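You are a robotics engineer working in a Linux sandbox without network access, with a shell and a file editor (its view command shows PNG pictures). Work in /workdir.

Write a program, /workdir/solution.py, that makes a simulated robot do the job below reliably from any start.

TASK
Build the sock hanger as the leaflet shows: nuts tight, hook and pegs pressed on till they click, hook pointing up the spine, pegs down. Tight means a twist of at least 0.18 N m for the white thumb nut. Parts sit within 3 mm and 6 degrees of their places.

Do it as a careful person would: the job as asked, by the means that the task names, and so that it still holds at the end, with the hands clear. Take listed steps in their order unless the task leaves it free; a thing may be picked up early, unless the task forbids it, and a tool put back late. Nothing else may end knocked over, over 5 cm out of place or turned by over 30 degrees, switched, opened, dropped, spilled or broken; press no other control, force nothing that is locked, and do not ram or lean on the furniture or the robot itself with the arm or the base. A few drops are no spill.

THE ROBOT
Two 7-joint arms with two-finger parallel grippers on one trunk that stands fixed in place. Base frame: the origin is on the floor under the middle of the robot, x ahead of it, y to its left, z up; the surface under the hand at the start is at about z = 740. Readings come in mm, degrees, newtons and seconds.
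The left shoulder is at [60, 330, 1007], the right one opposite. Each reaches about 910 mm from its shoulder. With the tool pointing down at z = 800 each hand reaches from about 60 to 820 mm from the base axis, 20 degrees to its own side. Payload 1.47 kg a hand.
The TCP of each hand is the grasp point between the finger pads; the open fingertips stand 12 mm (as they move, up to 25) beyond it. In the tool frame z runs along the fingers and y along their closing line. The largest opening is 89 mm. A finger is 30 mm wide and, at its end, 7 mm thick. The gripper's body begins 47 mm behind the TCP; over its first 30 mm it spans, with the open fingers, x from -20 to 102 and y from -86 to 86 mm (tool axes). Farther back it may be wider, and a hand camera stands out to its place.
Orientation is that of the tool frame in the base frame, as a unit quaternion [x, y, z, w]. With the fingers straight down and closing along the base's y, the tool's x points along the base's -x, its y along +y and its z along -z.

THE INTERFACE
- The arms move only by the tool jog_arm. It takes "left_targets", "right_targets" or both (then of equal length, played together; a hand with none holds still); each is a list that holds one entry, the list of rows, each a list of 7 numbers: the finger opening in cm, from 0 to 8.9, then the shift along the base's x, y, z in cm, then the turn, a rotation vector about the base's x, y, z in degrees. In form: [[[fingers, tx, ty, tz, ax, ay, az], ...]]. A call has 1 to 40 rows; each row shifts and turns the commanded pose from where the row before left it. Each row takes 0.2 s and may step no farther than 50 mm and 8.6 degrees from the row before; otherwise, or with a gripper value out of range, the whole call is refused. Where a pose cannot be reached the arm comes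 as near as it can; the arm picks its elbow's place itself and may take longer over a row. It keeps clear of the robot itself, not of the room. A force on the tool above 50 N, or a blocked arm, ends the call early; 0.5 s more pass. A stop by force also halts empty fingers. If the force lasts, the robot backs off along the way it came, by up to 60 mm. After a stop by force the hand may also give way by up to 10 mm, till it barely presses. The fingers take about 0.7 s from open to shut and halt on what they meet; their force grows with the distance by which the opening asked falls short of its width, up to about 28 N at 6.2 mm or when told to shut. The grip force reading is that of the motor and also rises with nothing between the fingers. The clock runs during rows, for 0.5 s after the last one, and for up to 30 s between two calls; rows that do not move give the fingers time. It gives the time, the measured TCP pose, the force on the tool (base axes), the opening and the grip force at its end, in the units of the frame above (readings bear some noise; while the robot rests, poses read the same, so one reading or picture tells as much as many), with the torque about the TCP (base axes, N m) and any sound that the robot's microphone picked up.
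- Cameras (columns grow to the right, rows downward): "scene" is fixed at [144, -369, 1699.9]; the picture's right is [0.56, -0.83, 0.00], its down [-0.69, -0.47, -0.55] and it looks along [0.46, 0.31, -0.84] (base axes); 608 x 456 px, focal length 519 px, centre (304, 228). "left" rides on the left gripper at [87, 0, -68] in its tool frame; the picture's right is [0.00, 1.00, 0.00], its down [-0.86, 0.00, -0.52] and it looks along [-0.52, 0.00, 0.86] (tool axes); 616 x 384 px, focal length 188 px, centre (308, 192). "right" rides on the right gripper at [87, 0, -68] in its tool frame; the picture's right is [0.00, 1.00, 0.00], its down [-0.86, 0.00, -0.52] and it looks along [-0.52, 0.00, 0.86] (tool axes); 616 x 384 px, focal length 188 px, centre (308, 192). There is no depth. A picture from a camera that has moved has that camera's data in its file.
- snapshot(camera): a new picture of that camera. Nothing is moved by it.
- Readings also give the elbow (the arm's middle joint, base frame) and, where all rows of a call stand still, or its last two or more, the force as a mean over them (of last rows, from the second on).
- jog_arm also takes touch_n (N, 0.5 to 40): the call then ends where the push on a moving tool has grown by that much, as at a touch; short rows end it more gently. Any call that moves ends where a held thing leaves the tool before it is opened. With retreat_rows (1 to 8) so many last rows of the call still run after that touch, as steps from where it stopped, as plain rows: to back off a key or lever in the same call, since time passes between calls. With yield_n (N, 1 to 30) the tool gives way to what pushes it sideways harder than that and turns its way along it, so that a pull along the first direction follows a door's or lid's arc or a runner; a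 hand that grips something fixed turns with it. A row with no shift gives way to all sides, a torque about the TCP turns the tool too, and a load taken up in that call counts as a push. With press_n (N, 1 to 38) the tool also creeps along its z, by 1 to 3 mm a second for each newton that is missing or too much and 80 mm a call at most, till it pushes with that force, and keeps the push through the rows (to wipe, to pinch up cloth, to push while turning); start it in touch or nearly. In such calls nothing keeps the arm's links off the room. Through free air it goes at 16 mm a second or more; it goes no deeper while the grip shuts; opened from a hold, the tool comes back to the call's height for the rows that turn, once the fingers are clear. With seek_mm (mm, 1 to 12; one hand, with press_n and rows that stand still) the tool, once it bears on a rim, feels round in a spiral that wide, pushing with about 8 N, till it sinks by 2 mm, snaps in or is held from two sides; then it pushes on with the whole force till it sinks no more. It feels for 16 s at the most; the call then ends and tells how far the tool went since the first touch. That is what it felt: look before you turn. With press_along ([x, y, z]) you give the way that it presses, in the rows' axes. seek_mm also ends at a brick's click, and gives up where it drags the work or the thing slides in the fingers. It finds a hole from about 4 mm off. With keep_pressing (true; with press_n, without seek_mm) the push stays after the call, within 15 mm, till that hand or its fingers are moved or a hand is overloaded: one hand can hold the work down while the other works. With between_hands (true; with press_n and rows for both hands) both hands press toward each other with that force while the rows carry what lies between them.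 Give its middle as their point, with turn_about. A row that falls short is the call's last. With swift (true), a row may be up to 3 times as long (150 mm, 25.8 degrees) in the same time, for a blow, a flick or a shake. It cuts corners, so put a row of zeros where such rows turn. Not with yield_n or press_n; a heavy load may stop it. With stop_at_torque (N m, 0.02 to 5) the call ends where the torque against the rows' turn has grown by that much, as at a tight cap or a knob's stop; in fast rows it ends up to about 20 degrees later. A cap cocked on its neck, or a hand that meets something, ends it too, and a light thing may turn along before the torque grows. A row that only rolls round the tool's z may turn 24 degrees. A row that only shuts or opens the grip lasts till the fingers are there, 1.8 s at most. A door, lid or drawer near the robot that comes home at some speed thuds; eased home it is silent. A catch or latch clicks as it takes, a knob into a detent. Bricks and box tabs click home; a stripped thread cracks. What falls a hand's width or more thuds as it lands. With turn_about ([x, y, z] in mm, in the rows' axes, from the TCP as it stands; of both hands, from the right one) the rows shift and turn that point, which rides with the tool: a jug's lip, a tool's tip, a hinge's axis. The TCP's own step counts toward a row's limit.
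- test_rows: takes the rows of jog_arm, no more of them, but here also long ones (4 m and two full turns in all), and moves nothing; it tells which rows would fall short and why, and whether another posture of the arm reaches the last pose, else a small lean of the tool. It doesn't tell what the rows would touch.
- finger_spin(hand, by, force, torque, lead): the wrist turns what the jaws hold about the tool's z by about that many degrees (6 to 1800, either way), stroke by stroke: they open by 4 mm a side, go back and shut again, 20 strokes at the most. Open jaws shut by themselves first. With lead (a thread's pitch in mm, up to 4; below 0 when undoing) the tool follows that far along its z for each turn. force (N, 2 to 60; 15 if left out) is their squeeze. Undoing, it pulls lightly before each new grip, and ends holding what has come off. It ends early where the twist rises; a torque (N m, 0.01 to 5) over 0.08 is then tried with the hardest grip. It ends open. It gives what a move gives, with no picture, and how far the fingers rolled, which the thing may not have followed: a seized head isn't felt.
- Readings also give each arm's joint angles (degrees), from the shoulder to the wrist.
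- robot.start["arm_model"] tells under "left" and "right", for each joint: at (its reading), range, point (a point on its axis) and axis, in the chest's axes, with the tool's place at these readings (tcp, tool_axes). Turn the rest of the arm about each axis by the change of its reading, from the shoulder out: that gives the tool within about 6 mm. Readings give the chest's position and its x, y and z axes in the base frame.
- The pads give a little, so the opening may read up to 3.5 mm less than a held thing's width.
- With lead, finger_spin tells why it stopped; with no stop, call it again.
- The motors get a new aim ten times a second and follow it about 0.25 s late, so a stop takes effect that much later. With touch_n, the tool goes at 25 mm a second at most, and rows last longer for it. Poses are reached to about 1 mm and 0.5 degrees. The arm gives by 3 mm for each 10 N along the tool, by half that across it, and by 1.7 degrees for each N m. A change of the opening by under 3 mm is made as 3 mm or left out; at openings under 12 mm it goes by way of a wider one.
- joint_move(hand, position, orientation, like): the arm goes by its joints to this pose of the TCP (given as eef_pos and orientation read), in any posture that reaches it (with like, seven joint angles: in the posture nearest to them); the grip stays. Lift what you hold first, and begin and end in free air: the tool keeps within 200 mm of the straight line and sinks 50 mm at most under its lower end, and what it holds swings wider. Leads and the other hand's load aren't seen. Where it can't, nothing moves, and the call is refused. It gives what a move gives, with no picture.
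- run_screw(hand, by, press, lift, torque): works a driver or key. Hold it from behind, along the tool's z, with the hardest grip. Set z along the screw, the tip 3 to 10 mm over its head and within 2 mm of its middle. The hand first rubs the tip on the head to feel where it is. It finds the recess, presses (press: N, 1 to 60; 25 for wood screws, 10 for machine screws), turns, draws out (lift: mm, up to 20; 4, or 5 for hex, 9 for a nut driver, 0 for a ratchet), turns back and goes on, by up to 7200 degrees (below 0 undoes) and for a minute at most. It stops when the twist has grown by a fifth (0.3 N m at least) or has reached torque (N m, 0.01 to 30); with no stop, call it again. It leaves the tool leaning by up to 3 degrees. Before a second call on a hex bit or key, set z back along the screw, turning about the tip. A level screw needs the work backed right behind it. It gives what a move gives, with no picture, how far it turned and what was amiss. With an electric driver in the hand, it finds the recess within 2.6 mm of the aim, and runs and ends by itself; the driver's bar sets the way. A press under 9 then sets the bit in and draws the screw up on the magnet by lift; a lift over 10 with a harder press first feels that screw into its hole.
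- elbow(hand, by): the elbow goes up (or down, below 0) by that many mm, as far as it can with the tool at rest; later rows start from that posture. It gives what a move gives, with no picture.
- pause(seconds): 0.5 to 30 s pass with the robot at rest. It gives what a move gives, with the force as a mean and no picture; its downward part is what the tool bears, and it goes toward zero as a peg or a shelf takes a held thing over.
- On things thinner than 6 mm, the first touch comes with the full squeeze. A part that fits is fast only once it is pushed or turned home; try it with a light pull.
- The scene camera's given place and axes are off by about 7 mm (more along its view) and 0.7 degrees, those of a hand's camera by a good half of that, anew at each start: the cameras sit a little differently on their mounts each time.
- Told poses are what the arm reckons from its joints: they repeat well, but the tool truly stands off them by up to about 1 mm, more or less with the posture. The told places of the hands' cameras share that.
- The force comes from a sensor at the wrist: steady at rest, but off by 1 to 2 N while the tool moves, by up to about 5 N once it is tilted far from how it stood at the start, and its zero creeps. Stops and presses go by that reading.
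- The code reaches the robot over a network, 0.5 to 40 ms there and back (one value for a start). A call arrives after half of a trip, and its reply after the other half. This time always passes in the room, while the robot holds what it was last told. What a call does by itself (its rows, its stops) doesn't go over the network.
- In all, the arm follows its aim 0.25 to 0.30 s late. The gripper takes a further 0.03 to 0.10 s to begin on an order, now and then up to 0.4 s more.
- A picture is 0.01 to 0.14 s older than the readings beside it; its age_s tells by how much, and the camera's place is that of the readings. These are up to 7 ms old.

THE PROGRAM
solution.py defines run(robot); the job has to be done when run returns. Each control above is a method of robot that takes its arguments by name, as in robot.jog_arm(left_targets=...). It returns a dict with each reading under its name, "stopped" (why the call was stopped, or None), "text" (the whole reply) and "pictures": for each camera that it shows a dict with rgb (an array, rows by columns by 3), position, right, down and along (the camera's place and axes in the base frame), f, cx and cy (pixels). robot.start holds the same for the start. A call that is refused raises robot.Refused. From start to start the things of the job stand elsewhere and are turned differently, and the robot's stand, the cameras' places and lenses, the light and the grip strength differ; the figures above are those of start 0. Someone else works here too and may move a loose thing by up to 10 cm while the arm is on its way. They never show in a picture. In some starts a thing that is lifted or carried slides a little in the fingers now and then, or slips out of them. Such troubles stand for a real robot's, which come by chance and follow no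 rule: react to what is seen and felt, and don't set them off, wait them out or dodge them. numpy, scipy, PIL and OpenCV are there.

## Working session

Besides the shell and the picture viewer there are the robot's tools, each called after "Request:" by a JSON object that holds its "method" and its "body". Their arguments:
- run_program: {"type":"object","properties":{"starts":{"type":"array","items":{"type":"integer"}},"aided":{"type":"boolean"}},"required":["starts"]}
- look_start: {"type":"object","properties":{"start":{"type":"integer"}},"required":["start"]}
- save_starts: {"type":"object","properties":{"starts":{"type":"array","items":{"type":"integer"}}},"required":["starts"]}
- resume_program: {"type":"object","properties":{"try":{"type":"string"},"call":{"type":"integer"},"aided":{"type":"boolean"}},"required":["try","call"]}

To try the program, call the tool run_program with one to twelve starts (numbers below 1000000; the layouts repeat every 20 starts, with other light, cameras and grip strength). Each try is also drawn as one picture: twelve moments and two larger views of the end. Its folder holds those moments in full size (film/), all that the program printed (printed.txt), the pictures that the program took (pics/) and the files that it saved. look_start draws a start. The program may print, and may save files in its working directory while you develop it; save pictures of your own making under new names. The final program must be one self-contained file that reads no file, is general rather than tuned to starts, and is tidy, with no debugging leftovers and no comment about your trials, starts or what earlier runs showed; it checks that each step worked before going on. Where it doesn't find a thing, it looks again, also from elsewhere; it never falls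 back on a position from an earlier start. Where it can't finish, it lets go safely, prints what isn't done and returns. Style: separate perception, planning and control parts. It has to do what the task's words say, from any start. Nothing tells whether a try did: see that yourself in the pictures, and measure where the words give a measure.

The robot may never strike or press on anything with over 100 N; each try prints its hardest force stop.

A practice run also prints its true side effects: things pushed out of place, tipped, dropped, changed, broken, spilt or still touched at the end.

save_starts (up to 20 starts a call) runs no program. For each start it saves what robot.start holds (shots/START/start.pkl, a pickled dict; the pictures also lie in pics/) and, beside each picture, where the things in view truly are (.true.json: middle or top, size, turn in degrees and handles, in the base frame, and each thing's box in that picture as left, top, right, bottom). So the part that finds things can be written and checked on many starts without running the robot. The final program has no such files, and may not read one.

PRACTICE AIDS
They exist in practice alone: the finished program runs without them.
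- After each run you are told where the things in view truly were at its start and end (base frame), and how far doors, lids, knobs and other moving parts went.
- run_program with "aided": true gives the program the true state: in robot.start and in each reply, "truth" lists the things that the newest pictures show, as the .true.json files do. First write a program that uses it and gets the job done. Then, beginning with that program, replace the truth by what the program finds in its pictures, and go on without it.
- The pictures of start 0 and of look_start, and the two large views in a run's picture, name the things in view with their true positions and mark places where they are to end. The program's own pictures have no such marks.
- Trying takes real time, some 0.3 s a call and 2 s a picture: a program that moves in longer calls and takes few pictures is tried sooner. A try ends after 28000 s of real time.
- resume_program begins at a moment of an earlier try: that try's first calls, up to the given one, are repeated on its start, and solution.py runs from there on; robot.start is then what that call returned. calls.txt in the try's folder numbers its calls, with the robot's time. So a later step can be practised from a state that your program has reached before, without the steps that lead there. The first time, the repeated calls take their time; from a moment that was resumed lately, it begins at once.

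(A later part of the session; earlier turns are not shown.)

```bash
cd /workdir && ls runs/039_start118 && cat src/40_planning.py
```

```text
calls.txt
film
film.png
pics
printed.txt
shots.pkl
solution.py
trace.txt


# ======================================================================================================
# Planning
# ======================================================================================================

HEADROOM = 46.0         # hands and what they carry travel this far above the board
ELBOW_ROOM = 20.0       # parts lie this far apart, so that a finger fits between them
RELAY_COST = 6.0        # of laying a part down and taking it anew
X, Y, Z = np.eye(3)

# A grip: the point between the pads, their closing line, the part's width there, how far the tips reach below.
# Each kind's first grip is the one that it is built in with; the others serve to move it or to turn it over.
Grip = namedtuple('Grip', 'point across width below')
Hold = namedtuple('Hold', 'hand grip stance opening width held cost fits', defaults=[False])
Release = namedtuple('Release', 'cost pitch tilt')


def bar_grips(kind):
    between_tabs = np.mean(PIN_X[kind][:2])
    return [Grip((0, 0, 11), Y, 18, 3), Grip((0, 0, 7), Z, 14, 5),
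            *(Grip((side * between_tabs, 0, 7), Y, 12, 4) for side in (-1, 1)),
            *(Grip((side * PIN_X[kind][0], -16, 1.2), X, 12, 5) for side in (-1, 1))]


GRIPS = {
    'spine': [Grip((0, -18, 3), X, 22, 2.2), *(Grip((0, y, 5), X, 22, 3.5) for y in STUD_Y.values()),
              Grip((0, STUD_Y['short'], 20), Y, 8, 6)],
    'short': bar_grips('short'),
    'long': bar_grips('long'),
    'nut': [*(Grip((0, 0, 10), direction(angle), 27, 5) for angle in range(0, 180, 15)), Grip((0, 0, 9), Z, 18, 6)],
    'hook': [Grip((0, 0, 11), X, 18, 5), Grip((0, 47.7, 5), X, 55.3, 3.5)],
    'peg': [Grip((0, -13, 5.5), X, 19, 4), Grip((0, -26, 6), Y, 64.3, 6), Grip((0, -44, 5.5), X, 12, 4),
            Grip((0, -30, 5.5), Z, 11.2, 6)],
}
HANGER_GRIPS = [GRIPS['spine'][0], Grip((0, 60, 3), X, 22, 2.2)]
# The tool's pitch, and where across the pads the part is held: when the tool leans, at their lower corner.
LEANS = ((0, 0), (0, -9), (0, 9), (15, -8), (-15, 8), (30, -10), (-30, 10), (42, -10))
CLEARING = {hand: Stance(np.array([470.0, 190.0 * side, TABLE_Z + 300]), 0.0, 0.0) for hand, side in SIDE.items()}


def cheapest(candidates, surcharge):
    """Of (cost, choice) pairs the choice that costs least with its surcharge; None if all of those are endless."""
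    least, best = np.inf, None
    for cost, choice in sorted(candidates, key=lambda candidate: candidate[0]):
        if cost >= least:
            break
        if (total := cost + surcharge(choice)) < least:
            least, best = total, choice
    return best


def hand_points(stance, opening, held=None):
    """Points on the gripper and on what it holds, the latter given in the tool frame."""
    points = gripper_skin(round(opening))
    return apply(stance.pose, np.vstack([points, held.cloud[::5], held.hull]) if held else points)


def clearance(stance, opening, points):
    """The least distance of the points from the gripper."""
    if not len(points):
        return np.inf
    local, boxes = apply(inverse(stance.pose), points)[:, None], gripper_boxes(opening)
    return np.linalg.norm(np.maximum(np.maximum(boxes[:, 0] - local, local - boxes[:, 1]), 0), axis=2).min()


def clouds_near(scene, spot, but):
    near = [part.cloud for part in scene.parts if part is not but and gap(part.middle, spot) < part.shape.radius + 130]
    return np.vstack(near + [np.zeros((0, 3))])


def effort(scene, hand, stance):
    """Like the arm's strain, but also one where the forearm is about to touch a wall."""
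    return max(strain(hand, stance), (48 - scene.bench.room_for_arm(stance)) / 38)


def hardship(scene, hand, stance, opening, held=None):
    """What it costs the hand to work in that stance; endless if it can't."""
    worst = effort(scene, hand, stance)
    if worst < 1 and strain(hand, stance.raised(HEADROOM)) < 1.4:
        if scene.bench.room(hand_points(stance, opening, held)) > 10:
            return 1.5 * worst
    return np.inf


def is_feasible(scene, hand, stance, opening):
    return hardship(scene, hand, stance, opening) < np.inf


def holds(scene, part, grips, leans, skews=(0,)):
    """All ways for either hand to take the part, clear of everything else; fingers that close askew swing it round."""
    found, others = [], clouds_near(scene, part.middle, but=part)
    for grip, swing, (pitch, aside), skew in product(grips, (90, -90), leans, skews):
        across, point = part.pose[:3, :3] @ grip.across, apply(part.pose, grip.point)
        if abs(across[2]) > 0.6:
            continue
        sin, cos = np.sin(np.radians(pitch)), np.cos(np.radians(pitch))
        opening = min(grip.width + 13 + 6 * abs(across[2]) + 0.6 * abs(skew), 88)
        tip = max(fingertip(grip.width), fingertip(opening))
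        depth = (grip.below - FINGER_HALF_WIDTH * abs(sin) - aside * sin) / cos
        stance = Stance.placing((aside, 0, tip - depth), point, wrapped(bearing(across) + skew + swing), pitch)
        skin = np.vstack([hand_points(stance, width) for width in (opening, grip.width)])
        stance = stance.raised(max(0, (scene.bench.ground_z(skin, margin=3) + 0.6 - skin[:, 2]).max()))
        hardships = {hand: cost for hand in SIDE if (cost := hardship(scene, hand, stance, opening)) < np.inf}
        if not hardships:
            continue

        local = apply(inverse(stance.pose), part.cloud)
        bite = local[(np.abs(local[:, 0]) < FINGER_HALF_WIDTH) & (np.abs(local[:, 1]) < opening / 2)
                     & (local[:, 2] < fingertip(grip.width) - 1.5), 1]
        room = min(clearance(stance, opening, others), clearance(stance, grip.width, others),
                   clearance(stance, opening, part.cloud) + 2)
        if not len(bite) or np.ptp(bite) < grip.width * np.hypot(*across[:2]) - 2.2 or room < 2.5:
            continue

        levelling = Rotation.align_vectors([direction(bearing(across) + skew)], [across])[0].as_matrix()
        held = part.at(inverse(stance.pose) @ pose_of(point, levelling) @ shifted(*-point) @ part.pose)
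        width = max(grip.width, np.ptp(bite) * (abs(across[2]) < 0.1))
        cost = (abs(pitch) / 15 + abs(aside) / 18 + 3 * abs(across[2]) + max(0, 6 - room) / 2
                + gap(point, apply(part.pose, part.shape.weight_at)) / 40 + 0.7 * (grip.width != grips[0].width)
                + abs(skew) * grip.width / 300)
        found += [Hold(hand, grip, stance, opening, width, held, cost + extra + max(0, -SIDE[hand] * point[1]) / 150)
                  for hand, extra in hardships.items()]
    return found


def seat_pose(scene, seat, site):
    """Where the seat's part is to end; `site` stands in for the spine until that is in place."""
    if seat.parent is None:
        return site
    if seat.parent in scene.built:
        return scene.built[seat.parent].pose @ seat.place
    return seat_pose(scene, next(other for other in LEAFLET if other.name == seat.parent), site) @ seat.place


def stance_for(held, pose, hand):
    """The upright stance that brings the held part to the pose; a nut may have any yaw."""
    facing = heading(hand, pose[:3, 3]) if held.kind == 'nut' else Stance.near(pose @ inverse(held.pose)).facing
    return Stance.placing(held.pose[:3, 3], pose[:3, 3], facing)


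def is_on_stud(part, pose):
    """Whether a bar hangs askew on the stud of that seat; lifted off, it would jam and take the spine along."""
    if pose is None or part.kind not in PIN_X:
        return False
    off = inverse(pose) @ part.pose
    return np.hypot(*off[:2, 3]) < 5 and off[2, 3] < FITS[part.kind].entry and max(tilt_of(off), abs(yaw_of(off))) < 25


def fitting_holds(scene, part, pose):
    """The holds with which the part can go straight to that pose."""
    if tilt_of(part.pose) > 3:
        return []
    found = holds(scene, part, GRIPS[part.kind][:-1 if part.kind == 'nut' else 1], LEANS[:1])
    if part.kind in ('peg', 'hook'):        # the camera has to stand out on the far side of the hanger
        found = [hold for hold in found if hold.held.pose[0, 1] > 0]
    extras = [hardship(scene, hold.hand, stance_for(hold.held, pose, hold.hand), hold.opening, hold.held)
              for hold in found]
    return [hold._replace(cost=hold.cost + extra, fits=True) for hold, extra in zip(found, extras) if extra < np.inf]


def release(hold):
    """The pitch at which to let go of the held part so that it ends most nearly face up."""
    up, options = hold.held.pose[:3, 2], []
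    upright = float(np.clip(bearing((-up[2], up[0])), -25, 60))
    is_face_up = tilt_of(hold.stance.pose @ hold.held.pose) < 3
    for pitch in (upright,) if is_face_up else (hold.stance.pitch, upright, -25, 60, 75):
        stance = Stance((0, 0, 0), 0, pitch)
        part = hold.held.at(stance.pose @ hold.held.pose)
        rest = max((part.shape.settled(turned('y', slip) @ part.pose) for slip in (-7, 7)), key=tilt_of)
        drop = max(0, part.hull[:, 2].min() - hand_points(stance, hold.grip.width)[:, 2].min())
        cost = (tilt_of(rest) / 10 + angle_between(rest[2, :3], part.pose[2, :3]) / 12 + drop / 3
                + abs(pitch - hold.stance.pitch) / 200 + 6 * (pitch > 60))
        options.append(Release(cost, pitch, tilt_of(rest)))
    return min(options)


def moving_holds(scene, part):
    """The holds with which the part can be laid elsewhere; those that turn it face up cost least."""
    grips = GRIPS[part.kind]
    return [hold._replace(cost=hold.cost + release(hold).cost + hold.grip.width / 100)
            for hold in holds(scene, part, grips, LEANS) or holds(scene, part, grips, LEANS, (18, -18, 32, -32))]


def best_hold(scene, part, pose, bias):
    """The best way to take the part, if it can straight to `pose`; None if there is none. `bias` adds to the costs."""
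    found = [] if pose is None else fitting_holds(scene, part, pose)
    if not found or min(hold.cost + bias(hold) for hold in found) > RELAY_COST:
        found += [hold._replace(cost=hold.cost + RELAY_COST) for hold in moving_holds(scene, part)]
    return min((hold._replace(cost=hold.cost + bias(hold)) for hold in found), key=lambda hold: hold.cost, default=None)


def next_part(scene, seat, site, bias):
    """The part to take next for that seat, if any, and the pose that it is to reach: None if it is only in the way."""
    pose = seat_pose(scene, seat, site)
    blocking = in_the_way(scene, seat.kind, pose)
    if len(blocking) > 1 or (blocking and blocking[0].kind != seat.kind):
        wanted, pose = [part for part in blocking if part.kind != seat.kind] or blocking, None
    else:
        wanted = blocking or scene.loose_ones(seat.kind)
    ranked = [(hold.cost + gap(part.middle, site[:3, 3]) / 100, part) for part in wanted
              if (hold := best_hold(scene, part, pose, bias))]
    if ranked:
        return min(ranked, key=lambda entry: entry[0])[1], pose
    for part in wanted:
        if not part.examined:
            return part, pose
        for other in in_the_way(scene, part.kind, part.pose):
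            if other is not part and best_hold(scene, other, None, bias):
                return other, None
    return None, None


def finished_hanger(scene, site):
    return [Part(seat.kind, seat_pose(scene, seat, site)) for seat in LEAFLET]


def free_ground(scene, reserved):
    """A map of how much room a part laid there would have; the edge of the board leaves none."""
    bench, taken = scene.bench, np.zeros(GRID_SIZE, np.uint8)
    for other in scene.parts + reserved:
        fill(taken, (other.hull[:, :2] - GRID_CORNER) / GRID_CELL, 1)
    cells = grid_points(bench.table_z)
    off_board = outside(bench.board, cells)
    standing = np.min([outside(planes, cells) for planes in bench.leaflets + bench.walls], axis=0)
    on_table = np.minimum(np.minimum(off_board - 5, -outside(bench.table, cells) - 20), standing - 80)
    support = np.where(off_board < 0, ELBOW_ROOM - 6 - off_board, on_table)
    return np.minimum(GRID_CELL * cv2.distanceTransform(1 - taken, cv2.DIST_L2, 5), support)


def resting_place(scene, part, hold, reserved, goal):
    """The stance in which the hand lays the part down, handy for taking it on to `goal`; None if there is none."""
    bench, room, (_, pitch, tilt) = scene.bench, free_ground(scene, reserved), release(hold)
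    spots = grid_points(bench.board_z)[::5, ::5][room[::5, ::5] > 12]
    next_hands = [hand for hand in SIDE if gap(goal, SHOULDER[hand]) < 700] or list(SIDE)
    awkward = np.min([np.abs(np.linalg.norm((spots - SHOULDER[hand])[:, :2], axis=1) - 510)
                      + np.maximum(0, -SIDE[hand] * spots[:, 1]) / 2 for hand in next_hands], axis=0)
    spot_cost = (np.linalg.norm(spots - goal, axis=1) / 300 + np.linalg.norm(spots - part.middle, axis=1) / 600
                 + np.maximum(0, awkward - 140) / 15 + 2 * (outside(bench.board, spots) > 0))
    ranked = []
    for facing in range(-180, 180, 15):
        lying = hold.held.at(Stance((0, 0, 0), facing, pitch).pose @ hold.held.pose)
        outline = np.unique(((lying.cloud - lying.middle)[:, :2] / 6).round(), axis=0) * 6
        cells = ((spots[:, None, :2] + outline - GRID_CORNER) / GRID_CELL).round().astype(int)
        ease = room[cells[..., 1].clip(0, GRID_SIZE[0] - 1), cells[..., 0].clip(0, GRID_SIZE[1] - 1)].min(1)
        askew = abs(wrapped(bearing(lying.pose[:3, 2 if 40 < tilt < 140 else 1]) - bench.ahead))
        cost = (spot_cost + np.maximum(0, 35 - ease) / 10 + 5 * (ease < ELBOW_ROOM) + max(0, askew - 45) / 25
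                + abs(wrapped(facing - hold.stance.facing)) / 360)
        lowest = hand_points(Stance((0, 0, 0), facing, pitch), hold.grip.width, hold.held)[:, 2].min()
        places = (spots - lying.middle) * (1, 1, 0) + UP * (bench.ground_z(spots) - lowest)[:, None]
        ranked += [(cost[i], Stance(places[i], facing, pitch)) for i in np.flatnonzero(ease > 12)]

    def surcharge(stance):
        cost = hardship(scene, hold.hand, stance, hold.opening, hold.held)
        is_free = cost < np.inf and clearance(stance, hold.opening, clouds_near(scene, stance.position, but=part)) > 6
        return 1.5 * cost if is_free else np.inf

    return cheapest(ranked, surcharge)


def in_the_way(scene, kind, pose, margin=ELBOW_ROOM - 3):
    """The loose parts that lie where a part of this kind is to go."""
    place = cKDTree(apply(pose, SHAPES[kind].cloud)[:, :2])
    return [part for part in scene.loose if place.query(part.cloud[:, :2])[0].min() < margin]


def site_cost(scene, parts, slack=0):
    """How ill a site suits the job, by the parts as they are to lie there: on the board and within reach."""
    cost = 0
    for part in parts:
        overhang = outside(scene.bench.board, part.hull).max()
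        spans = {hand: gap(part.pose[:3, 3], SHOULDER[hand]) + max(0, -SIDE[hand] * part.pose[1, 3] - 150) * 4
                 for hand in SIDE}
        if overhang > 12 + 2 * slack or min(spans.values()) > 700 + slack:
            return np.inf
        nearby = [other.middle[1] for other in scene.loose_ones(part.kind)] or [0]
        handy = spans['left' if np.median(nearby) > 0 else 'right']
        cost += max(0, overhang + 4) / 20 + min(max(0, handy - 670) / 40, 1)
    return cost


def is_astray(scene):
    """Whether the hanger has been pushed or turned so far that the rest of the work would be hampered."""
    spine = scene.built['spine'].pose
    to_come = [Part(seat.kind, seat_pose(scene, seat, spine)) for seat in LEAFLET if seat.name not in scene.built]
    return abs(wrapped(bearing(spine[:3, 1]) - scene.bench.ahead)) > 25 or site_cost(scene, to_come, slack=8) == np.inf


def choose_site(scene):
    """The pose of the spine, hook away from the robot, at which the fewest parts have to be cleared away.

    What is built already has to find free ground there; None if it finds none.
    """
    bench, order = scene.bench, [seat.kind for seat in LEAFLET]
    plan = [cKDTree(part.cloud[:, :2]) for part in finished_hanger(Scene(bench), np.eye(4))]
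    is_built = np.array([seat.name in scene.built for seat in LEAFLET])
    ranked = []
    for x, y in product(range(380, 700, 8), range(-120, 121, 12)):
        site = level(x, y, bench.board_z, bench.ahead - 90)
        if (cost := site_cost(scene, finished_hanger(Scene(bench), site))) < np.inf:
            for part in scene.loose:
                local = apply(inverse(site), part.cloud[::6])[:, :2]
                if np.abs(local).min(0).max() < 180:
                    rooms = np.array([seat.query(local)[0].min() for seat in plan])
                    cost += (rooms[:order.index(part.kind)] < ELBOW_ROOM).any() * (2 if part.kind in PIN_X else 1)
                    room = rooms[is_built].min(initial=30)
                    cost += (30 - room) / 4 if room > 6 else np.inf
            ranked.append((cost + x / 200 + abs(y) / 200, site))
    return cheapest(ranked, lambda site: 0)


def carrying_hold(scene, site):
    """The hold on the spine with which all that is built can be carried to the site; None if there is none."""
    return cheapest([(hold.cost, hold) for hold in holds(scene, scene.built['spine'], HANGER_GRIPS, LEANS[:1])],
                    lambda hold: hardship(scene, hold.hand, stance_for(hold.held, site, hold.hand), hold.opening))


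def viewpoint(scene, target, at_hand, merit_of):
    """The hand and stance for a close picture of the target; `merit_of` may favour some places of the camera."""
    ranked = []
    sight_lines = [np.array([right, down, 1]) for right in (0, 0.6, -0.6) for down in (-0.15, -0.55)]
    for hand, swing, pitch, lift in product(SIDE, range(-120, 121, 30), (0, -25, 20, 40), (0, 40, 80)):
        stance = Stance(np.zeros(3), heading(hand, target) + swing, pitch)
        stance = stance.raised(scene.bench.board_z + HEADROOM + lift - hand_points(stance, 0)[:, 2].min())
        camera = stance.pose @ CAMERA
        for line in sight_lines:
            sight = camera[:3, :3] @ line
            eye = target + sight * (camera[2, 3] - target[2]) / sight[2]
            blur = np.sum((eye - target) ** 2) / (eye - target)[2] / 188
            cost = blur + abs(pitch) / 200 + abs(swing) / 400 + gap(eye, SHOULDER[hand]) / 1000 - merit_of(eye)
            ranked.append((cost + 0.4 * (hand != at_hand), (hand, stance.moved(eye - camera[:3, 3]))))
    best = cheapest(ranked, lambda choice: hardship(scene, *choice, opening=10))
    if best is None:
        raise Setback('no camera gets near enough')
    return best


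def side_views(part):
    """Two merits of a camera's place: for looking at the part aslant from one of its long sides, and from the other."""
    middle, length = part.middle, bearing(part.pose[:3, 0 if part.kind in PIN_X else 1])
    return [lambda eye, across=direction(length + side): 3 * min(unit(eye - middle) @ across, 0.7)
            for side in (-90, 90)]


def parking_stance(scene, hand):
    """Out of the other hand's way, and far enough ahead that the elbow doesn't swing back and out to a wall."""
    stances = [Stance(np.array([490.0, y * SIDE[hand], TABLE_Z + 250]), 0.0, 0.0) for y in range(400, 279, -20)]
    return next((stance for stance in stances if scene and scene.bench.room_for_arm(stance) > 50), stances[-1])


def way_in(hand, start):
    """The way to the parking stance; a hand that starts far out may be behind the end of a wall, and goes round it."""
    parking = parking_stance(None, hand)
    beyond = max(0, SIDE[hand] * (start.position[1] - parking.position[1]))
    back = start.moved(-X * min(beyond / 5, 30))
    inside = back.moved(-Y * SIDE[hand] * beyond)
    return back, inside._replace(facing=heading(hand, inside.position) + wrist_roll(hand, start)), parking


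def survey_stances(hand):
    return [Stance.placing(CAMERA[:3, 3], (x, y * SIDE[hand], TABLE_Z + 350), 0.0, pitch)
            for x, y, pitch in ((530, 285, 15), (530, 100, 15), (670, 100, 30), (670, 285, 30))]


def search_spots(scene):
    """Spots all over the table, in an order that is quick to visit."""
    spots = grid_points(scene.bench.board_z)[::55, 20::50]
    spots[1::2] = spots[1::2, ::-1]
    return [spot for spot in spots.reshape(-1, 3) if outside(scene.bench.table, spot) < 0 < scene.bench.room(spot)]


def probing_stance(scene, hand):
    """The shut fingertips on a bare spot of the board."""
    spots = grid_points(scene.bench.board_z)[::5, ::5].reshape(-1, 3)
    taken = cKDTree(np.vstack([part.cloud for part in scene.parts] + [np.zeros((1, 3))]))
    room = np.minimum(taken.query(spots)[0], -outside(scene.bench.board, spots))
    spot = spots[np.argmax(np.minimum(room, 45) - np.linalg.norm(spots[:, :2] - (520, 100 * SIDE[hand]), axis=1) / 25)]
    return Stance.placing((0, 0, fingertip(0)), spot, heading(hand, spot))


def calibration_tours(scene, hand, targets):
    """Sets of stances that show some of the targets from three sides, the richest first."""
    ranked = []
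    for target in targets:
        ahead, above = heading(hand, target.middle), target.middle + UP * 145
        tour = [Stance.placing(CAMERA[:3, 3], above + direction(ahead + swing) * beyond, ahead + swing)
                for swing, beyond in ((-95, 15), (0, 15), (0, 90), (95, 15))]
        if all(is_feasible(scene, hand, stance, 0) for stance in tour):
            company = sum(gap(other.middle, target.middle) < 120 for other in targets)
            ranked.append((gap(target.middle, (500, 100 * SIDE[hand])) / 120 - min(company, 4), tour))
    return [tour for _, tour in sorted(ranked, key=lambda entry: entry[0])]


def holding_stance(scene, hand, kind, work):
    """The edge of the shut fingertips on the hand's own end of a bar, leaning away from the work; None if too far."""
    bar = scene.built[f'{kind} bar'].pose
    outward = bar[:3, 0] * np.sign(bar[1, 0]) * SIDE[hand]
    spot = bar[:3, 3] + outward * (BAR_HALF_LENGTH[kind] - 6) + UP * BEAM_HEIGHT
    away = bearing(outward + unit(spot - work.position))
    stances = [Stance.placing((FINGER_HALF_WIDTH, 0, fingertip(0)), spot, away + swing, -25.0)
               for swing in (0, 10, -10, 20, -20, 30, -30)]
    return next((stance for stance in stances if is_feasible(scene, hand, stance, 0)), None)


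def two_handed_roles(scene, kind, nut_pose):
    """The hand that spins the nut, the one that pins a bar of that kind meanwhile, and the stance of the latter."""
    roles = [(worker, holder, stance) for worker, holder in (('left', 'right'), ('right', 'left'))
             if (stance := holding_stance(scene, holder, kind, spinning_stance(nut_pose, worker)))
             and is_feasible(scene, worker, spinning_stance(nut_pose, worker), 0)]
    if not roles:
        raise Setback('the hands cannot both get at the hanger')
    return min(roles, key=lambda role: gap(nut_pose[:3, 3], SHOULDER[role[0]]) - 60 * (role[0] == 'left'))


def spinning_stance(place, hand):
    """The fingers round a nut, wherever it is on its thread."""
    return Stance.placing((0, 0, fingertip(28)), apply(place, (0, 0, 10.5)), heading(hand, place[:3, 3]))


def pressing_stance(scene, part, hands):
    """The hand and stance with which a hook or peg is pressed on."""
    point, opening = PRESSES[part.kind]
    stance = Stance.placing((0, 0, fingertip(opening)), apply(part.pose, point), bearing(part.pose[:3, 1]))
    for hand in hands:
        if is_feasible(scene, hand, stance, opening):
            return hand, stance, opening
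    raise Setback('no hand can press there')


def overseeing_stance(scene, spine, eye, pitch=0.0):
    """The hand and stance whose camera looks along the spine from `eye`, a point in the spine's frame."""
    stance = Stance.placing(CAMERA[:3, 3], apply(spine, eye), bearing(spine[:3, 1]), pitch)
    return min(SIDE, key=lambda hand: effort(scene, hand, stance) + gap(stance.position, SHOULDER[hand]) / 1000), stance


def beam_seat(scene, kind, hand):
    """The stretch of a bar between its last two pins, on the hand's own side."""
    side = np.sign(scene.built[f'{kind} bar'].pose[1, 0]) * SIDE[hand]
    return Seat('beam', kind, f'{kind} bar', shifted(x=side * np.mean(PIN_X[kind][-2:])))


def squaring_stance(beam, swing, place, hand):
    """The fingers round that stretch of a bar, where it would lie without its swing."""
    place = place @ inverse(beam.place) @ turned('z', -swing) @ beam.place
    inward = -SIDE[hand] * np.sign(place[1, 0]) * place[:3, 0]
    return Stance.placing((0, 0, fingertip(BEAM_WIDTH)), apply(place, (0, 0, 5)), bearing(inward))


def between(hand, start, goal):
    """Stances along a straight move, rolling the way round that the wrist allows."""
    swing = heading(hand, goal.position) - heading(hand, start.position)
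    turn = wrist_roll(hand, goal) - wrist_roll(hand, start) + swing
    count = 2 + int(max(gap(start.position, goal.position) / 30, abs(turn) / 12, abs(goal.pitch - start.pitch) / 12))
    return [Stance(start.position + share * (goal.position - start.position), start.facing + share * turn,
                   start.pitch + share * (goal.pitch - start.pitch)) for share in np.linspace(0, 1, count)]


def detours(first, last):
    """Ways from one stance to another, as the stops in between: straight, or turning upright at a spot nearer by."""
    yield []
    for back, inward in ((0, 0), (70, 0), (140, 0), (70, 100), (140, 200)):
        ends = [stance.position - (back, np.clip(stance.position[1], -inward, inward), 0) for stance in (last, first)]
        for spot in (*ends, np.mean(ends, axis=0)):
            arrival, departure = first._replace(position=spot), last._replace(position=spot)
            yield [arrival, departure]
            yield [arrival._replace(pitch=0), departure._replace(pitch=0)]


def route(scene, hand, start, goal, opening, held=None):
    """Stances that lead up from the start, over everything, round leaflet and walls, and down to the goal."""
    turn = abs(wrapped(goal.facing - start.facing)) + abs(goal.pitch - start.pitch)
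    if gap(start.position, goal.position) < 12 and turn < 10:
        return [goal]
    floor = scene.bench.board_z + HEADROOM

    def lifted(stance):
        return stance.raised(max(0, floor - hand_points(stance, opening, held)[:, 2].min()))

    first, last = lifted(start), lifted(goal)
    bearable = max(0.7, effort(scene, hand, first), effort(scene, hand, last)) + 0.1
    best = None
    for way in detours(first, last):
        stops = [first, *map(lifted, way), last]
        steps = [step for a, b in zip(stops, stops[1:]) for step in between(hand, a, b)]
        swept = np.vstack([hand_points(step, opening, held) for step in steps])
        room = min(scene.bench.room(swept), 12)
        score = room - 20 * max(0, max(effort(scene, hand, step) for step in steps) - bearable)
        if best is None or score > best[0] + 2:
            best = score, room, [stop.raised(max(0, floor - 8 - swept[:, 2].min())) for stop in stops]
        if best[0] > 9:
            break
    if best[1] < -5:
        raise Setback('there is no free way')
    return best[2] + [goal]
```

```bash
cd /workdir && cat src/00_head.py src/10_robot.py src/20_parts.py
```

```text
"""Builds the sock hanger of the leaflet: spine, two bars, two nuts, hook, ten pegs.

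Lengths are in mm, angles in degrees, poses are 4x4 matrices in the base frame.
The file runs from geometry and part models over perception, planning and control to the job itself.
"""
from collections import namedtuple
from contextlib import contextmanager, suppress
from copy import copy
from dataclasses import dataclass, replace
from functools import cache, partial
from itertools import cycle, product

import cv2
import numpy as np
from scipy.optimize import least_squares
from scipy.spatial import ConvexHull, cKDTree
from scipy.spatial.transform import Rotation


class Setback(Exception):
    """A step didn't go as planned; the job looks again and tries anew."""


class Refusal(Setback):
    """The robot refused a call, and nothing has moved."""


# ======================================================================================================
# Geometry
# ======================================================================================================

UP = np.array([0.0, 0.0, 1.0])


def pose_of(position, rotation=np.eye(3)):
    pose = np.eye(4)
    pose[:3, :3], pose[:3, 3] = rotation, position
    return pose


def shifted(x=0.0, y=0.0, z=0.0):
    return pose_of((x, y, z))


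def turned(axis, angle):
    return pose_of((0, 0, 0), Rotation.from_euler(axis, angle, degrees=True).as_matrix())


def level(x, y, z, yaw):
    return shifted(x, y, z) @ turned('z', yaw)


def twisted(twist):
    return pose_of(twist[:3], Rotation.from_rotvec(twist[3:]).as_matrix())


def nudged(pose, step):
    """The pose shifted and turned about its own origin, both in base axes."""
    return pose_of(pose[:3, 3] + step[:3], Rotation.from_rotvec(step[3:]).as_matrix() @ pose[:3, :3])


def inverse(pose):
    return pose_of(-pose[:3, :3].T @ pose[:3, 3], pose[:3, :3].T)


def apply(pose, points):
    return np.asarray(points, float) @ pose[:3, :3].T + pose[:3, 3]


def unit(vector):
    return vector / max(np.linalg.norm(vector), 1e-9)


def angle_between(a, b):
    return float(np.degrees(np.arccos(np.clip(unit(a) @ unit(b), -1, 1))))


def bearing(vector):
    return float(np.degrees(np.arctan2(vector[1], vector[0])))


def direction(angle):
    return np.array([np.cos(np.radians(angle)), np.sin(np.radians(angle)), 0.0])


def wrapped(angle):
    return (angle + 180) % 360 - 180


def yaw_of(pose):
    return wrapped(bearing(pose[:3, 1]) - 90)


def tilt_of(pose):
    return angle_between(pose[:3, 2], UP)


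def gap(a, b):
    """The distance of two points as seen from above."""
    return float(np.hypot(a[0] - b[0], a[1] - b[1]))


# ======================================================================================================
# The robot's build
# ======================================================================================================

SIDE = {'left': 1, 'right': -1}
SHOULDER = {name: np.array([60.0, 330.0 * side, 1007.0]) for name, side in SIDE.items()}
UPPER_ARM, FOREARM, FOREARM_KINK, FOREARM_BULGE = 297.6, 351.2, 12.7, 112.0
WRIST_BEHIND, WRIST_ASIDE = 247.0, 76.0
CAMERA = pose_of((87, 0, -68), np.array([(0, 1, 0), (-0.856, 0, -0.517), (-0.517, 0, 0.856)]).T)
FINGER_HALF_WIDTH, FINGER_THICKNESS = 15.0, 7.0
FINGER_BOXES = 8                # so many of the gripper's boxes make up the fingers
TABLE_Z = 740.0


def fingertip(opening):
    """How far the fingertips stand beyond the TCP; they swing on an arc."""
    return float(np.sqrt(54.7 ** 2 - (opening / 2 - 9) ** 2) - 29.4)


def gripper_boxes(opening):
    """Rows of (low corner, high corner) in the tool frame: fingers, knuckles, body, camera."""
    half, tip = opening / 2, fingertip(opening)
    boxes = []
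    for y0, y1, z0, z1 in ((0, FINGER_THICKNESS, -40, 0), (0, 13, -50, -18), (0, 24, -60, -42), (0, 40, -75, -54)):
        for side in (-1, 1):
            ys = sorted((side * (half + y0), side * (half + y1)))
            boxes.append(((-FINGER_HALF_WIDTH, ys[0], tip + z0), (FINGER_HALF_WIDTH, ys[1], tip + z1)))
    boxes += [((-20, -65, -80), (20, 65, -47)), ((-45, -65, -300), (45, 65, -80)), ((20, -30, -105), (104, 30, -47))]
    return np.array(boxes, float)


def corners_of(box):
    return np.array(list(product(*box.T)))


@cache
def gripper_skin(opening):
    """Points on the edges of the gripper's boxes, closest on the fingertips, in the tool frame."""
    points = []
    for low, high in gripper_boxes(opening):
        spacing = 4 if high[2] == fingertip(opening) else 14
        for axis in range(3):
            ticks = list(zip(low, high))
            ticks[axis] = np.linspace(low[axis], high[axis], 2 + int((high[axis] - low[axis]) / spacing))
            points += product(*ticks)
    return np.unique(points, axis=0)


class Stance(namedtuple('Stance', 'position facing pitch')):
    """A tool pose whose closing line is level.

    The camera stands out in the direction `facing`; `pitch` swings the fingers from straight down toward it.
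    """

    @property
    def pose(self):
        return shifted(*self.position) @ turned('z', self.facing) @ turned('x', 180) @ turned('y', self.pitch)

    @classmethod
    def placing(cls, tool_point, at, facing, pitch=0.0):
        """The stance in which a point of the tool frame comes to lie at `at`."""
        return cls(np.asarray(at, float) - apply(cls((0, 0, 0), facing, pitch).pose, tool_point), facing, pitch)

    @classmethod
    def near(cls, pose):
        facing = bearing(pose[:3, 1]) + 90
        return cls(pose[:3, 3].copy(), facing, bearing((-pose[2, 2], pose[:3, 2] @ direction(facing))))

    def moved(self, step):
        return self._replace(position=self.position + np.asarray(step, float))

    def raised(self, height):
        return self.moved(UP * height)


def heading(hand, position):
    return bearing(position - SHOULDER[hand])


def wrist_roll(hand, stance):
    """About how far the last joint is from the middle of its range, counterclockwise from above."""
    return wrapped(stance.facing - heading(hand, stance.position))


Posture = namedtuple('Posture', 'wrist spare twist bend roll')


def posture(hand, stance):
    """The arm with its elbow up: where the wrist is, the reach to spare, and the wrist's three angles."""
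    pose = stance.pose
    back, root = -pose[:3, 2], apply(pose, (0, 0, -WRIST_BEHIND))
    forearm = SHOULDER[hand] - root
    for _ in range(3):
        aside = unit(forearm - (forearm @ back) * back)
        wrist = root + WRIST_ASIDE * aside
        line = SHOULDER[hand] - wrist
        span = np.linalg.norm(line)
        cosine = (FOREARM ** 2 + span ** 2 - UPPER_ARM ** 2) / (2 * FOREARM * span)
        slope = np.arcsin(line[2] / span) + np.arccos(np.clip(cosine, -1, 1)) + np.radians(FOREARM_KINK)
        forearm = direction(bearing(line)) * np.cos(slope) + UP * np.sin(slope)
    twist = angle_between(np.cross(forearm, back), direction(bearing(line) - 90))
    return Posture(wrist, UPPER_ARM + FOREARM - span, twist, angle_between(forearm, back),
                   -bearing(-aside @ pose[:3, :2] * (1, -1)))


def strain(hand, stance):
    """Zero where the arm takes the stance with ease, one at the limit of its joints or near the other arm."""
    arm = posture(hand, stance)
    return max(0, (30 - arm.spare) / 22, (arm.twist - 60) / 25, (35 - arm.bend) / 23, (abs(arm.roll) - 110) / 40,
               (240 - gap(arm.wrist, SHOULDER[hand])) / 80, (-150 - stance.position[1] * SIDE[hand]) / 50)


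def tool_pose(model, angles):
    """Where the robot's own model of an arm has the tool at these joint angles, from the chest."""
    pose = np.eye(4)
    for point, axis, change in zip(np.array(model['point']), np.array(model['axis']), np.subtract(angles, model['at'])):
        pose = pose @ nudged(shifted(*point), np.r_[0, 0, 0, axis * np.radians(change)]) @ shifted(*-point)
    return pose @ pose_of(model['tcp'], np.transpose(model['tool_axes']))


def joints_for(hand, model, stance, swivel):
    """The joint angles for the stance, with the third one, which swings the elbow sideways, at `swivel`."""
    goal = shifted(z=-SHOULDER[hand][2]) @ stance.pose

    def miss(others):
        error = inverse(goal) @ tool_pose(model, np.insert(others, 2, swivel))
        return np.r_[error[:3, 3], 200 * Rotation.from_matrix(error[:3, :3]).as_rotvec()]

    guess = (-SIDE[hand] * heading(hand, stance.position), 25, 105, 0, 50, SIDE[hand] * posture(hand, stance).roll)
    return np.insert(least_squares(miss, guess).x, 2, swivel)


def easy_joints(hand, model, stance):
    """The joint angles for the stance with the elbow up and, unless the upper arm leans back, a little inward."""
    _, lean, *_, roll = joints_for(hand, model, stance, 0)
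    taken_along = -np.clip(lean, -40, 40) / 200 * roll      # a rolling tool takes the elbow along by so much
    return joints_for(hand, model, stance, np.interp(lean, (-30, -15, -7), (-6, -12, -25)) + taken_along)


# ======================================================================================================
# The kit: every part is a union of convex solids, in its own frame with z = 0 where it lies flat
# ======================================================================================================

BOARD_THICKNESS = 10.0
STUD_Y = {'short': 26.0, 'long': -62.0}
HOOK_PIN_Y = 68.0
PIN_X = {'short': (48.0, 104.0), 'long': (36.0, 85.0, 134.0)}
PIN_Y = -15.0
BAR_HALF_LENGTH = {'short': 114.0, 'long': 144.0}
HUB_HEIGHT, BEAM_HEIGHT, BEAM_WIDTH = 14.0, 11.8, 12.0

Solid = namedtuple('Solid', 'corners is_hole', defaults=[False])


def arc(x, y, radius, start=0.0, end=360.0, count=16):
    angles = np.radians(np.linspace(start, end, count, endpoint=end - start < 360))
    return np.c_[x + radius * np.cos(angles), y + radius * np.sin(angles)]


def rounded(x0, x1, y0, y1, r, count=5):
    return np.vstack([arc(x1 - r, y1 - r, r, 0, 90, count), arc(x0 + r, y1 - r, r, 90, 180, count),
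                      arc(x0 + r, y0 + r, r, 180, 270, count), arc(x1 - r, y0 + r, r, 270, 360, count)])


def prism(outline, z0, z1):
    return Solid(np.vstack([np.c_[outline, np.full(len(outline), z)] for z in (z0, z1)]))


def block(x0, x1, y0, y1, z0, z1):
    return prism([(x0, y0), (x1, y0), (x1, y1), (x0, y1)], z0, z1)


def lathe(x, y, profile, count=16):
    """A round solid from (radius, z) pairs."""
    grown = 1 + 3.3 / count ** 2
    return Solid(np.vstack([np.c_[arc(x, y, r * grown, count=count), np.full(count, z)] for r, z in profile]))


def bore(x, y, radius, z0, z1):
    """The dark mouths of a hole."""
    return [lathe(x, y, [(radius, low), (radius, high)])._replace(is_hole=True)
            for low, high in ((z0 - 0.02, z0 + 0.5), (z1 - 0.5, z1 + 0.02))]


def tube(path, z, radius):
    steps = np.diff(path, axis=0)
    steps /= np.linalg.norm(steps, axis=1)[:, None]
    ways = np.vstack([steps[:1], steps[:-1] + steps[1:], steps[-1:]])
    ways /= np.linalg.norm(ways, axis=1)[:, None]
    out, high = arc(0, 0, radius, count=12).T
    rings = [np.c_[p[0] - out * way[1], p[1] + out * way[0], z + high] for p, way in zip(path, ways)]
    return [Solid(np.vstack(rings[i:i + 2])) for i in range(len(steps))]


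def spine_solids():
    solids = [prism(rounded(-11, 11, -78, 78, 6), 0, 4), lathe(0, HOOK_PIN_Y, [(2.7, 2), (2.7, 15.7), (1.9, 16.7)], 12)]
    for y in STUD_Y.values():
        solids += [block(-11, 11, y + side * 9.3, y + side * 12.6, 2, 7.3) for side in (-1, 1)]
        solids.append(lathe(0, y, [(4, 2), (4, 25.4), (2.4, 27)]))
    return solids


def bar_solids(kind):
    solids = [block(-22, 22, -9, 9, 5, HUB_HEIGHT), *bore(0, 0, 4.3, 5, HUB_HEIGHT)]
    section = rounded(-BEAM_WIDTH / 2, BEAM_WIDTH / 2, 0, BEAM_HEIGHT, 1.5, 2)
    tab = np.vstack([[(-6, -4), (6, -4)], arc(-1, -16, 5, 180, 270, 4), arc(1, -16, 5, 270, 360, 4)])
    for side in (-1, 1):
        solids.append(block(side * 11.5, side * 22, -9, 9, 0, 6))
        solids.append(Solid(np.vstack([np.c_[np.full(len(section), side * x), section]
                                       for x in (20, BAR_HALF_LENGTH[kind])])))
        for x in side * np.array(PIN_X[kind]):
            solids += [prism(tab + (x, 0), 0, 2.3), lathe(x, PIN_Y, [(2.35, 2), (2.35, 11.2)], 12)]
    return solids


def peg_solids():
    solids = [lathe(0, 0, [(6.3, 2.4), (6.3, 11.2)]), *bore(0, 0, 2.4, 2.4, 11.2),
              block(-2.3, 2.3, -26.4, -5, 4.5, 9.2)]
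    handle = np.array([(6.4, -11.8), (9.7, -11.8), (6.1, -37.6), (3.35, -30.8)])
    jaw = np.array([(3.35, -30.8), (6.1, -37.6), (5.9, -47.4), (3.3, -58), (-0.1, -58), (-0.1, -36.4)])
    return solids + [prism(outline * (side, 1), 0, 11) for outline in (handle, jaw) for side in (-1, 1)]


def hook_solids():
    path = np.vstack([[(0, 15)], arc(0, 47.7, 23, -89.5, 204.5, 13)])
    return [lathe(0, 0, [(9.05, 5.8), (9.05, 16)], 20), *bore(0, 0, 3.05, 5.8, 16),
            block(-4.55, 4.55, 7, 15.9, 6.5, 12.7), *tube(path, 4.8, 4.66)]


def nut_solids():
    return [lathe(0, 0, [(8.5, 0), (8.5, 4.3)], 20), lathe(0, 0, [(13.9, 4), (13.7, 15.6), (12.1, 18)], 24),
            bore(0, 0, 4.2, 0, 18)[0]]


class Shape:
    """A part's model: what hides what, where its edges show, and points on it for tests of clearance."""

    def __init__(self, colour, solids, weight_at):
        self.colour, self.weight_at = colour, np.array(weight_at, float)
        self.bodies = [solid.corners for solid in solids if not solid.is_hole]
        planes, self.first_plane, shade, samples = [], [], [], []
        for solid in solids:
            hull = ConvexHull(solid.corners)
            faces = hull.equations[np.unique(hull.equations.round(3), axis=0, return_index=True)[1]]
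            self.first_plane.append(len(planes))
            planes += list(faces)
            shade += [0.0 if solid.is_hole else 1.0] * len(faces)
            samples += self._edge_samples(hull)
        self.planes, self.shade = np.array(planes, np.float32), np.array(shade)
        self.owner = np.searchsorted(self.first_plane, np.arange(len(planes)), 'right') - 1
        self.points, self.tangent, self.normal_a, self.normal_b, self.length = map(np.array, zip(*samples))
        self.sharp = (self.normal_a * self.normal_b).sum(1) < 0.75
        self.cloud = self.points[np.unique((self.points / 3).round(), axis=0, return_index=True)[1]]
        corners = np.vstack(self.bodies)
        hull = ConvexHull(corners - self.weight_at)
        self.hull, self.sides = corners[hull.vertices], hull.equations
        self.middle = (corners.min(0) + corners.max(0)) / 2
        self.radius = np.linalg.norm(self.hull - self.middle, axis=1).max()

    @staticmethod
    def _edge_samples(hull, spacing=1.5):
        samples, normals = [], hull.equations[:, :3]
        for face, (corners, neighbours) in enumerate(zip(hull.simplices, hull.neighbors)):
            for opposite, other in enumerate(neighbours):
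                if other > face and normals[face] @ normals[other] < 0.9995:
                    a, b = hull.points[np.delete(corners, opposite)]
                    length = np.linalg.norm(b - a)
                    count = max(1, round(length / spacing))
                    samples += [(a + (b - a) * (i + 0.5) / count, (b - a) / length, normals[face], normals[other],
                                 length / count) for i in range(count)]
        return samples

    def settled(self, pose):
        """The attitude that the part takes when let go on the ground: it tips onto the side under its weight."""
        down = -pose[2, :3]
        for _ in range(12):
            down = self.sides[np.argmin(self.sides[:, :3] @ down / self.sides[:, 3]), :3]
        return pose_of((0, 0, 0), Rotation.align_vectors([-UP], [pose[:3, :3] @ down])[0].as_matrix() @ pose[:3, :3])

    def cast(self, eye, rays):
        """For each ray the distance to the first hit and the plane that it hits."""
        slope = rays.astype(np.float32) @ self.planes[:, :3].T
        slope[slope == 0] = 1e-9
        depth = -(self.planes[:, :3] @ eye.astype(np.float32) + self.planes[:, 3]) / slope
        enters = np.where(slope < 0, depth, -np.inf)
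        near = np.maximum.reduceat(enters, self.first_plane, axis=1)
        far = np.minimum.reduceat(np.where(slope > 0, depth, np.inf), self.first_plane, axis=1)
        near[(near > far) | (near < 0)] = np.inf
        return near.min(1), np.where(self.owner == near.argmin(1)[:, None], enters, -np.inf).argmax(1)

    def edges(self, eye, up):
        """The edge samples that show: index, way to the darker or outer side, whether outline, seen length."""
        ray = self.points - eye
        distance = np.linalg.norm(ray, axis=1)
        ray /= distance[:, None]
        front_a, front_b = (ray * self.normal_a).sum(1) < 0, (ray * self.normal_b).sum(1) < 0
        side = np.cross(ray, self.tangent)
        size = np.linalg.norm(side, axis=1)
        index = np.flatnonzero(((front_a != front_b) | (front_a & self.sharp)) & (size > 0.3))
        ray, distance, size, side = ray[index], distance[index], size[index], side[index] / size[index, None]
        aside = side * (0.25 / distance)[:, None]
        depth, plane = self.cast(eye, np.vstack([ray + aside, ray - aside]))
        tone = self.shade[plane] * (0.4 + 0.6 * np.clip(self.planes[plane, :3] @ up, 0, 1))
        tone = np.where(np.isfinite(depth), tone, -1).reshape(2, -1)
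        behind = depth.reshape(2, -1).min(0) - distance
        shows = (behind > -2.6) & (behind < 3) & (np.abs(tone[0] - tone[1]) > 0.3)
        side *= np.sign(tone[1] - tone[0])[:, None]
        return index[shows], side[shows], tone.min(0)[shows] < 0, (self.length[index] * size)[shows]


SHAPES = {
    'spine': Shape('white', spine_solids(), (0, -3, 4)),
    'hook': Shape('white', hook_solids(), (2, 36, 6)),
    'nut': Shape('white', nut_solids(), (0, 0, 10)),
    'long': Shape('teal', bar_solids('long'), (0, -1, 6)),
    'short': Shape('teal', bar_solids('short'), (0, -1, 6)),
    'peg': Shape('pink', peg_solids(), (0, -29, 6)),
}
COLOURS, FRAME_KINDS = ('pink', 'teal', 'white'), ('spine', 'short', 'long')

Seat = namedtuple('Seat', 'name kind parent place')

LEAFLET = [Seat('spine', 'spine', None, np.eye(4)),
           *(Seat(f'{bar} bar', bar, 'spine', shifted(y=y)) for bar, y in STUD_Y.items()),
           *(Seat(f'nut of the {bar} bar', 'nut', 'spine', shifted(y=y, z=HUB_HEIGHT)) for bar, y in STUD_Y.items()),
           Seat('hook', 'hook', 'spine', shifted(y=HOOK_PIN_Y)),
           *(Seat(f'peg {number} of the {bar} bar', 'peg', f'{bar} bar', shifted(x, PIN_Y)) for bar in PIN_X
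             for number, x in enumerate(sorted(side * x for x in PIN_X[bar] for side in (-1, 1)), 1))]

# How high over its seat a part is when it bears on the top of its pin, and when it has slid on as far as it goes.
Fit = namedtuple('Fit', 'entry rest')
FITS = {'short': Fit(22, 0), 'long': Fit(22, 0), 'nut': Fit(13, 7.2), 'hook': Fit(11, 2), 'peg': Fit(9.5, 1.5)}
# Where the fingertips press a part on, and how far they are open: the hook's pin comes up between them.
PRESSES = {'hook': ((0, 0, 18), 9.0), 'peg': ((0, -9, 12.5), 0.0)}


@dataclass(eq=False)
class Part:
    kind: str
    pose: np.ndarray
    blur: float = np.inf        # mm per pixel of the sharpest picture that it was fitted to
    examined: bool = False      # whether a close look has told which way up and round it lies

    @property
    def shape(self):
        return SHAPES[self.kind]

    @property
    def middle(self):
        return apply(self.pose, self.shape.middle)

    @property
    def cloud(self):
        return apply(self.pose, self.shape.cloud)

    @property
    def hull(self):
        return apply(self.pose, self.shape.hull)

    @property
    def bodies(self):
        return [apply(self.pose, body) for body in self.shape.bodies]

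    def touches(self, other, within=3.0):
        return (gap(self.middle, other.middle) < self.shape.radius + other.shape.radius + within
                and cKDTree(other.cloud).query(self.cloud)[0].min() < within)

    def at(self, pose):
        return replace(self, pose=pose)
```

```bash
cd /workdir && ls -ld --time-style=full-iso runs/03[6-9]* | awk '{print $7,$9}' ; ls -l --time-style=full-iso runs/039_start118 runs/039_start109 | awk '{print $7,$9}'; ls -l --time-style=full-iso solution*.py | awk '{print $7,$9}'
```

```text
03:17:41.615994774 runs/036_start100
03:12:40.179982059 runs/036_start101
03:24:14.704011353 runs/036_start102
03:10:52.423977514 runs/036_start103
03:11:46.955979815 runs/036_start104
03:13:22.699983853 runs/036_start105
03:19:38.759999714 runs/036_start106
03:11:20.631978704 runs/036_start107
03:13:18.743983686 runs/036_start108
03:17:50.623995153 runs/036_start109
04:16:31.708143667 runs/037_start100
04:17:27.764146031 runs/037_start107
05:48:17.120375876 runs/038_start110
05:45:02.832367681 runs/038_start111
05:47:50.188374740 runs/038_start112
05:47:21.828373544 runs/038_start113
05:51:15.356383394 runs/038_start114
05:49:39.628379356 runs/038_start115
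05:53:00.544387830 runs/038_start116
05:53:15.248388451 runs/038_start117
06:46:12.052522443 runs/038_start118
06:49:50.004531636 runs/038_start119
05:57:28.420399129 runs/038_start126
05:48:33.708376576 runs/038_start127
08:54:09.200846252 runs/039_start100
09:02:00.628866136 runs/039_start101
09:20:42.364913449 runs/039_start103
08:57:28.576854662 runs/039_start104
09:51:39.880991796 runs/039_start106
08:55:08.200848741 runs/039_start109
09:24:57.212924198 runs/039_start112
09:00:22.676862005 runs/039_start114
08:57:25.596854536 runs/039_start115
09:02:02.364866209 runs/039_start116
09:03:10.464869082 runs/039_start118
08:20:00.416759838 runs/039_start119
 
 
00:00:00.000000000 calls.txt
08:55:06.216848657 film
00:00:00.000000000 film.png
08:54:00.155306776 pics
08:54:23.668846862 printed.txt
08:54:23.656846862 shots.pkl
07:56:40.517290387 solution.py
08:54:23.626821664 trace.txt
 
 
 
00:00:00.000000000 calls.txt
09:03:10.380869078 film
00:00:00.000000000 film.png
09:02:17.059012859 pics
09:02:23.284867092 printed.txt
09:02:23.276867091 shots.pkl
07:56:12.125443420 solution.py
09:02:23.204867088 trace.txt
07:17:53.240602632 solution.py
17:34:45.288362533 solution_021_dbg.py
02:33:55.149844087 solution_036.py
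05:07:20.024535642 solution_038.py
```

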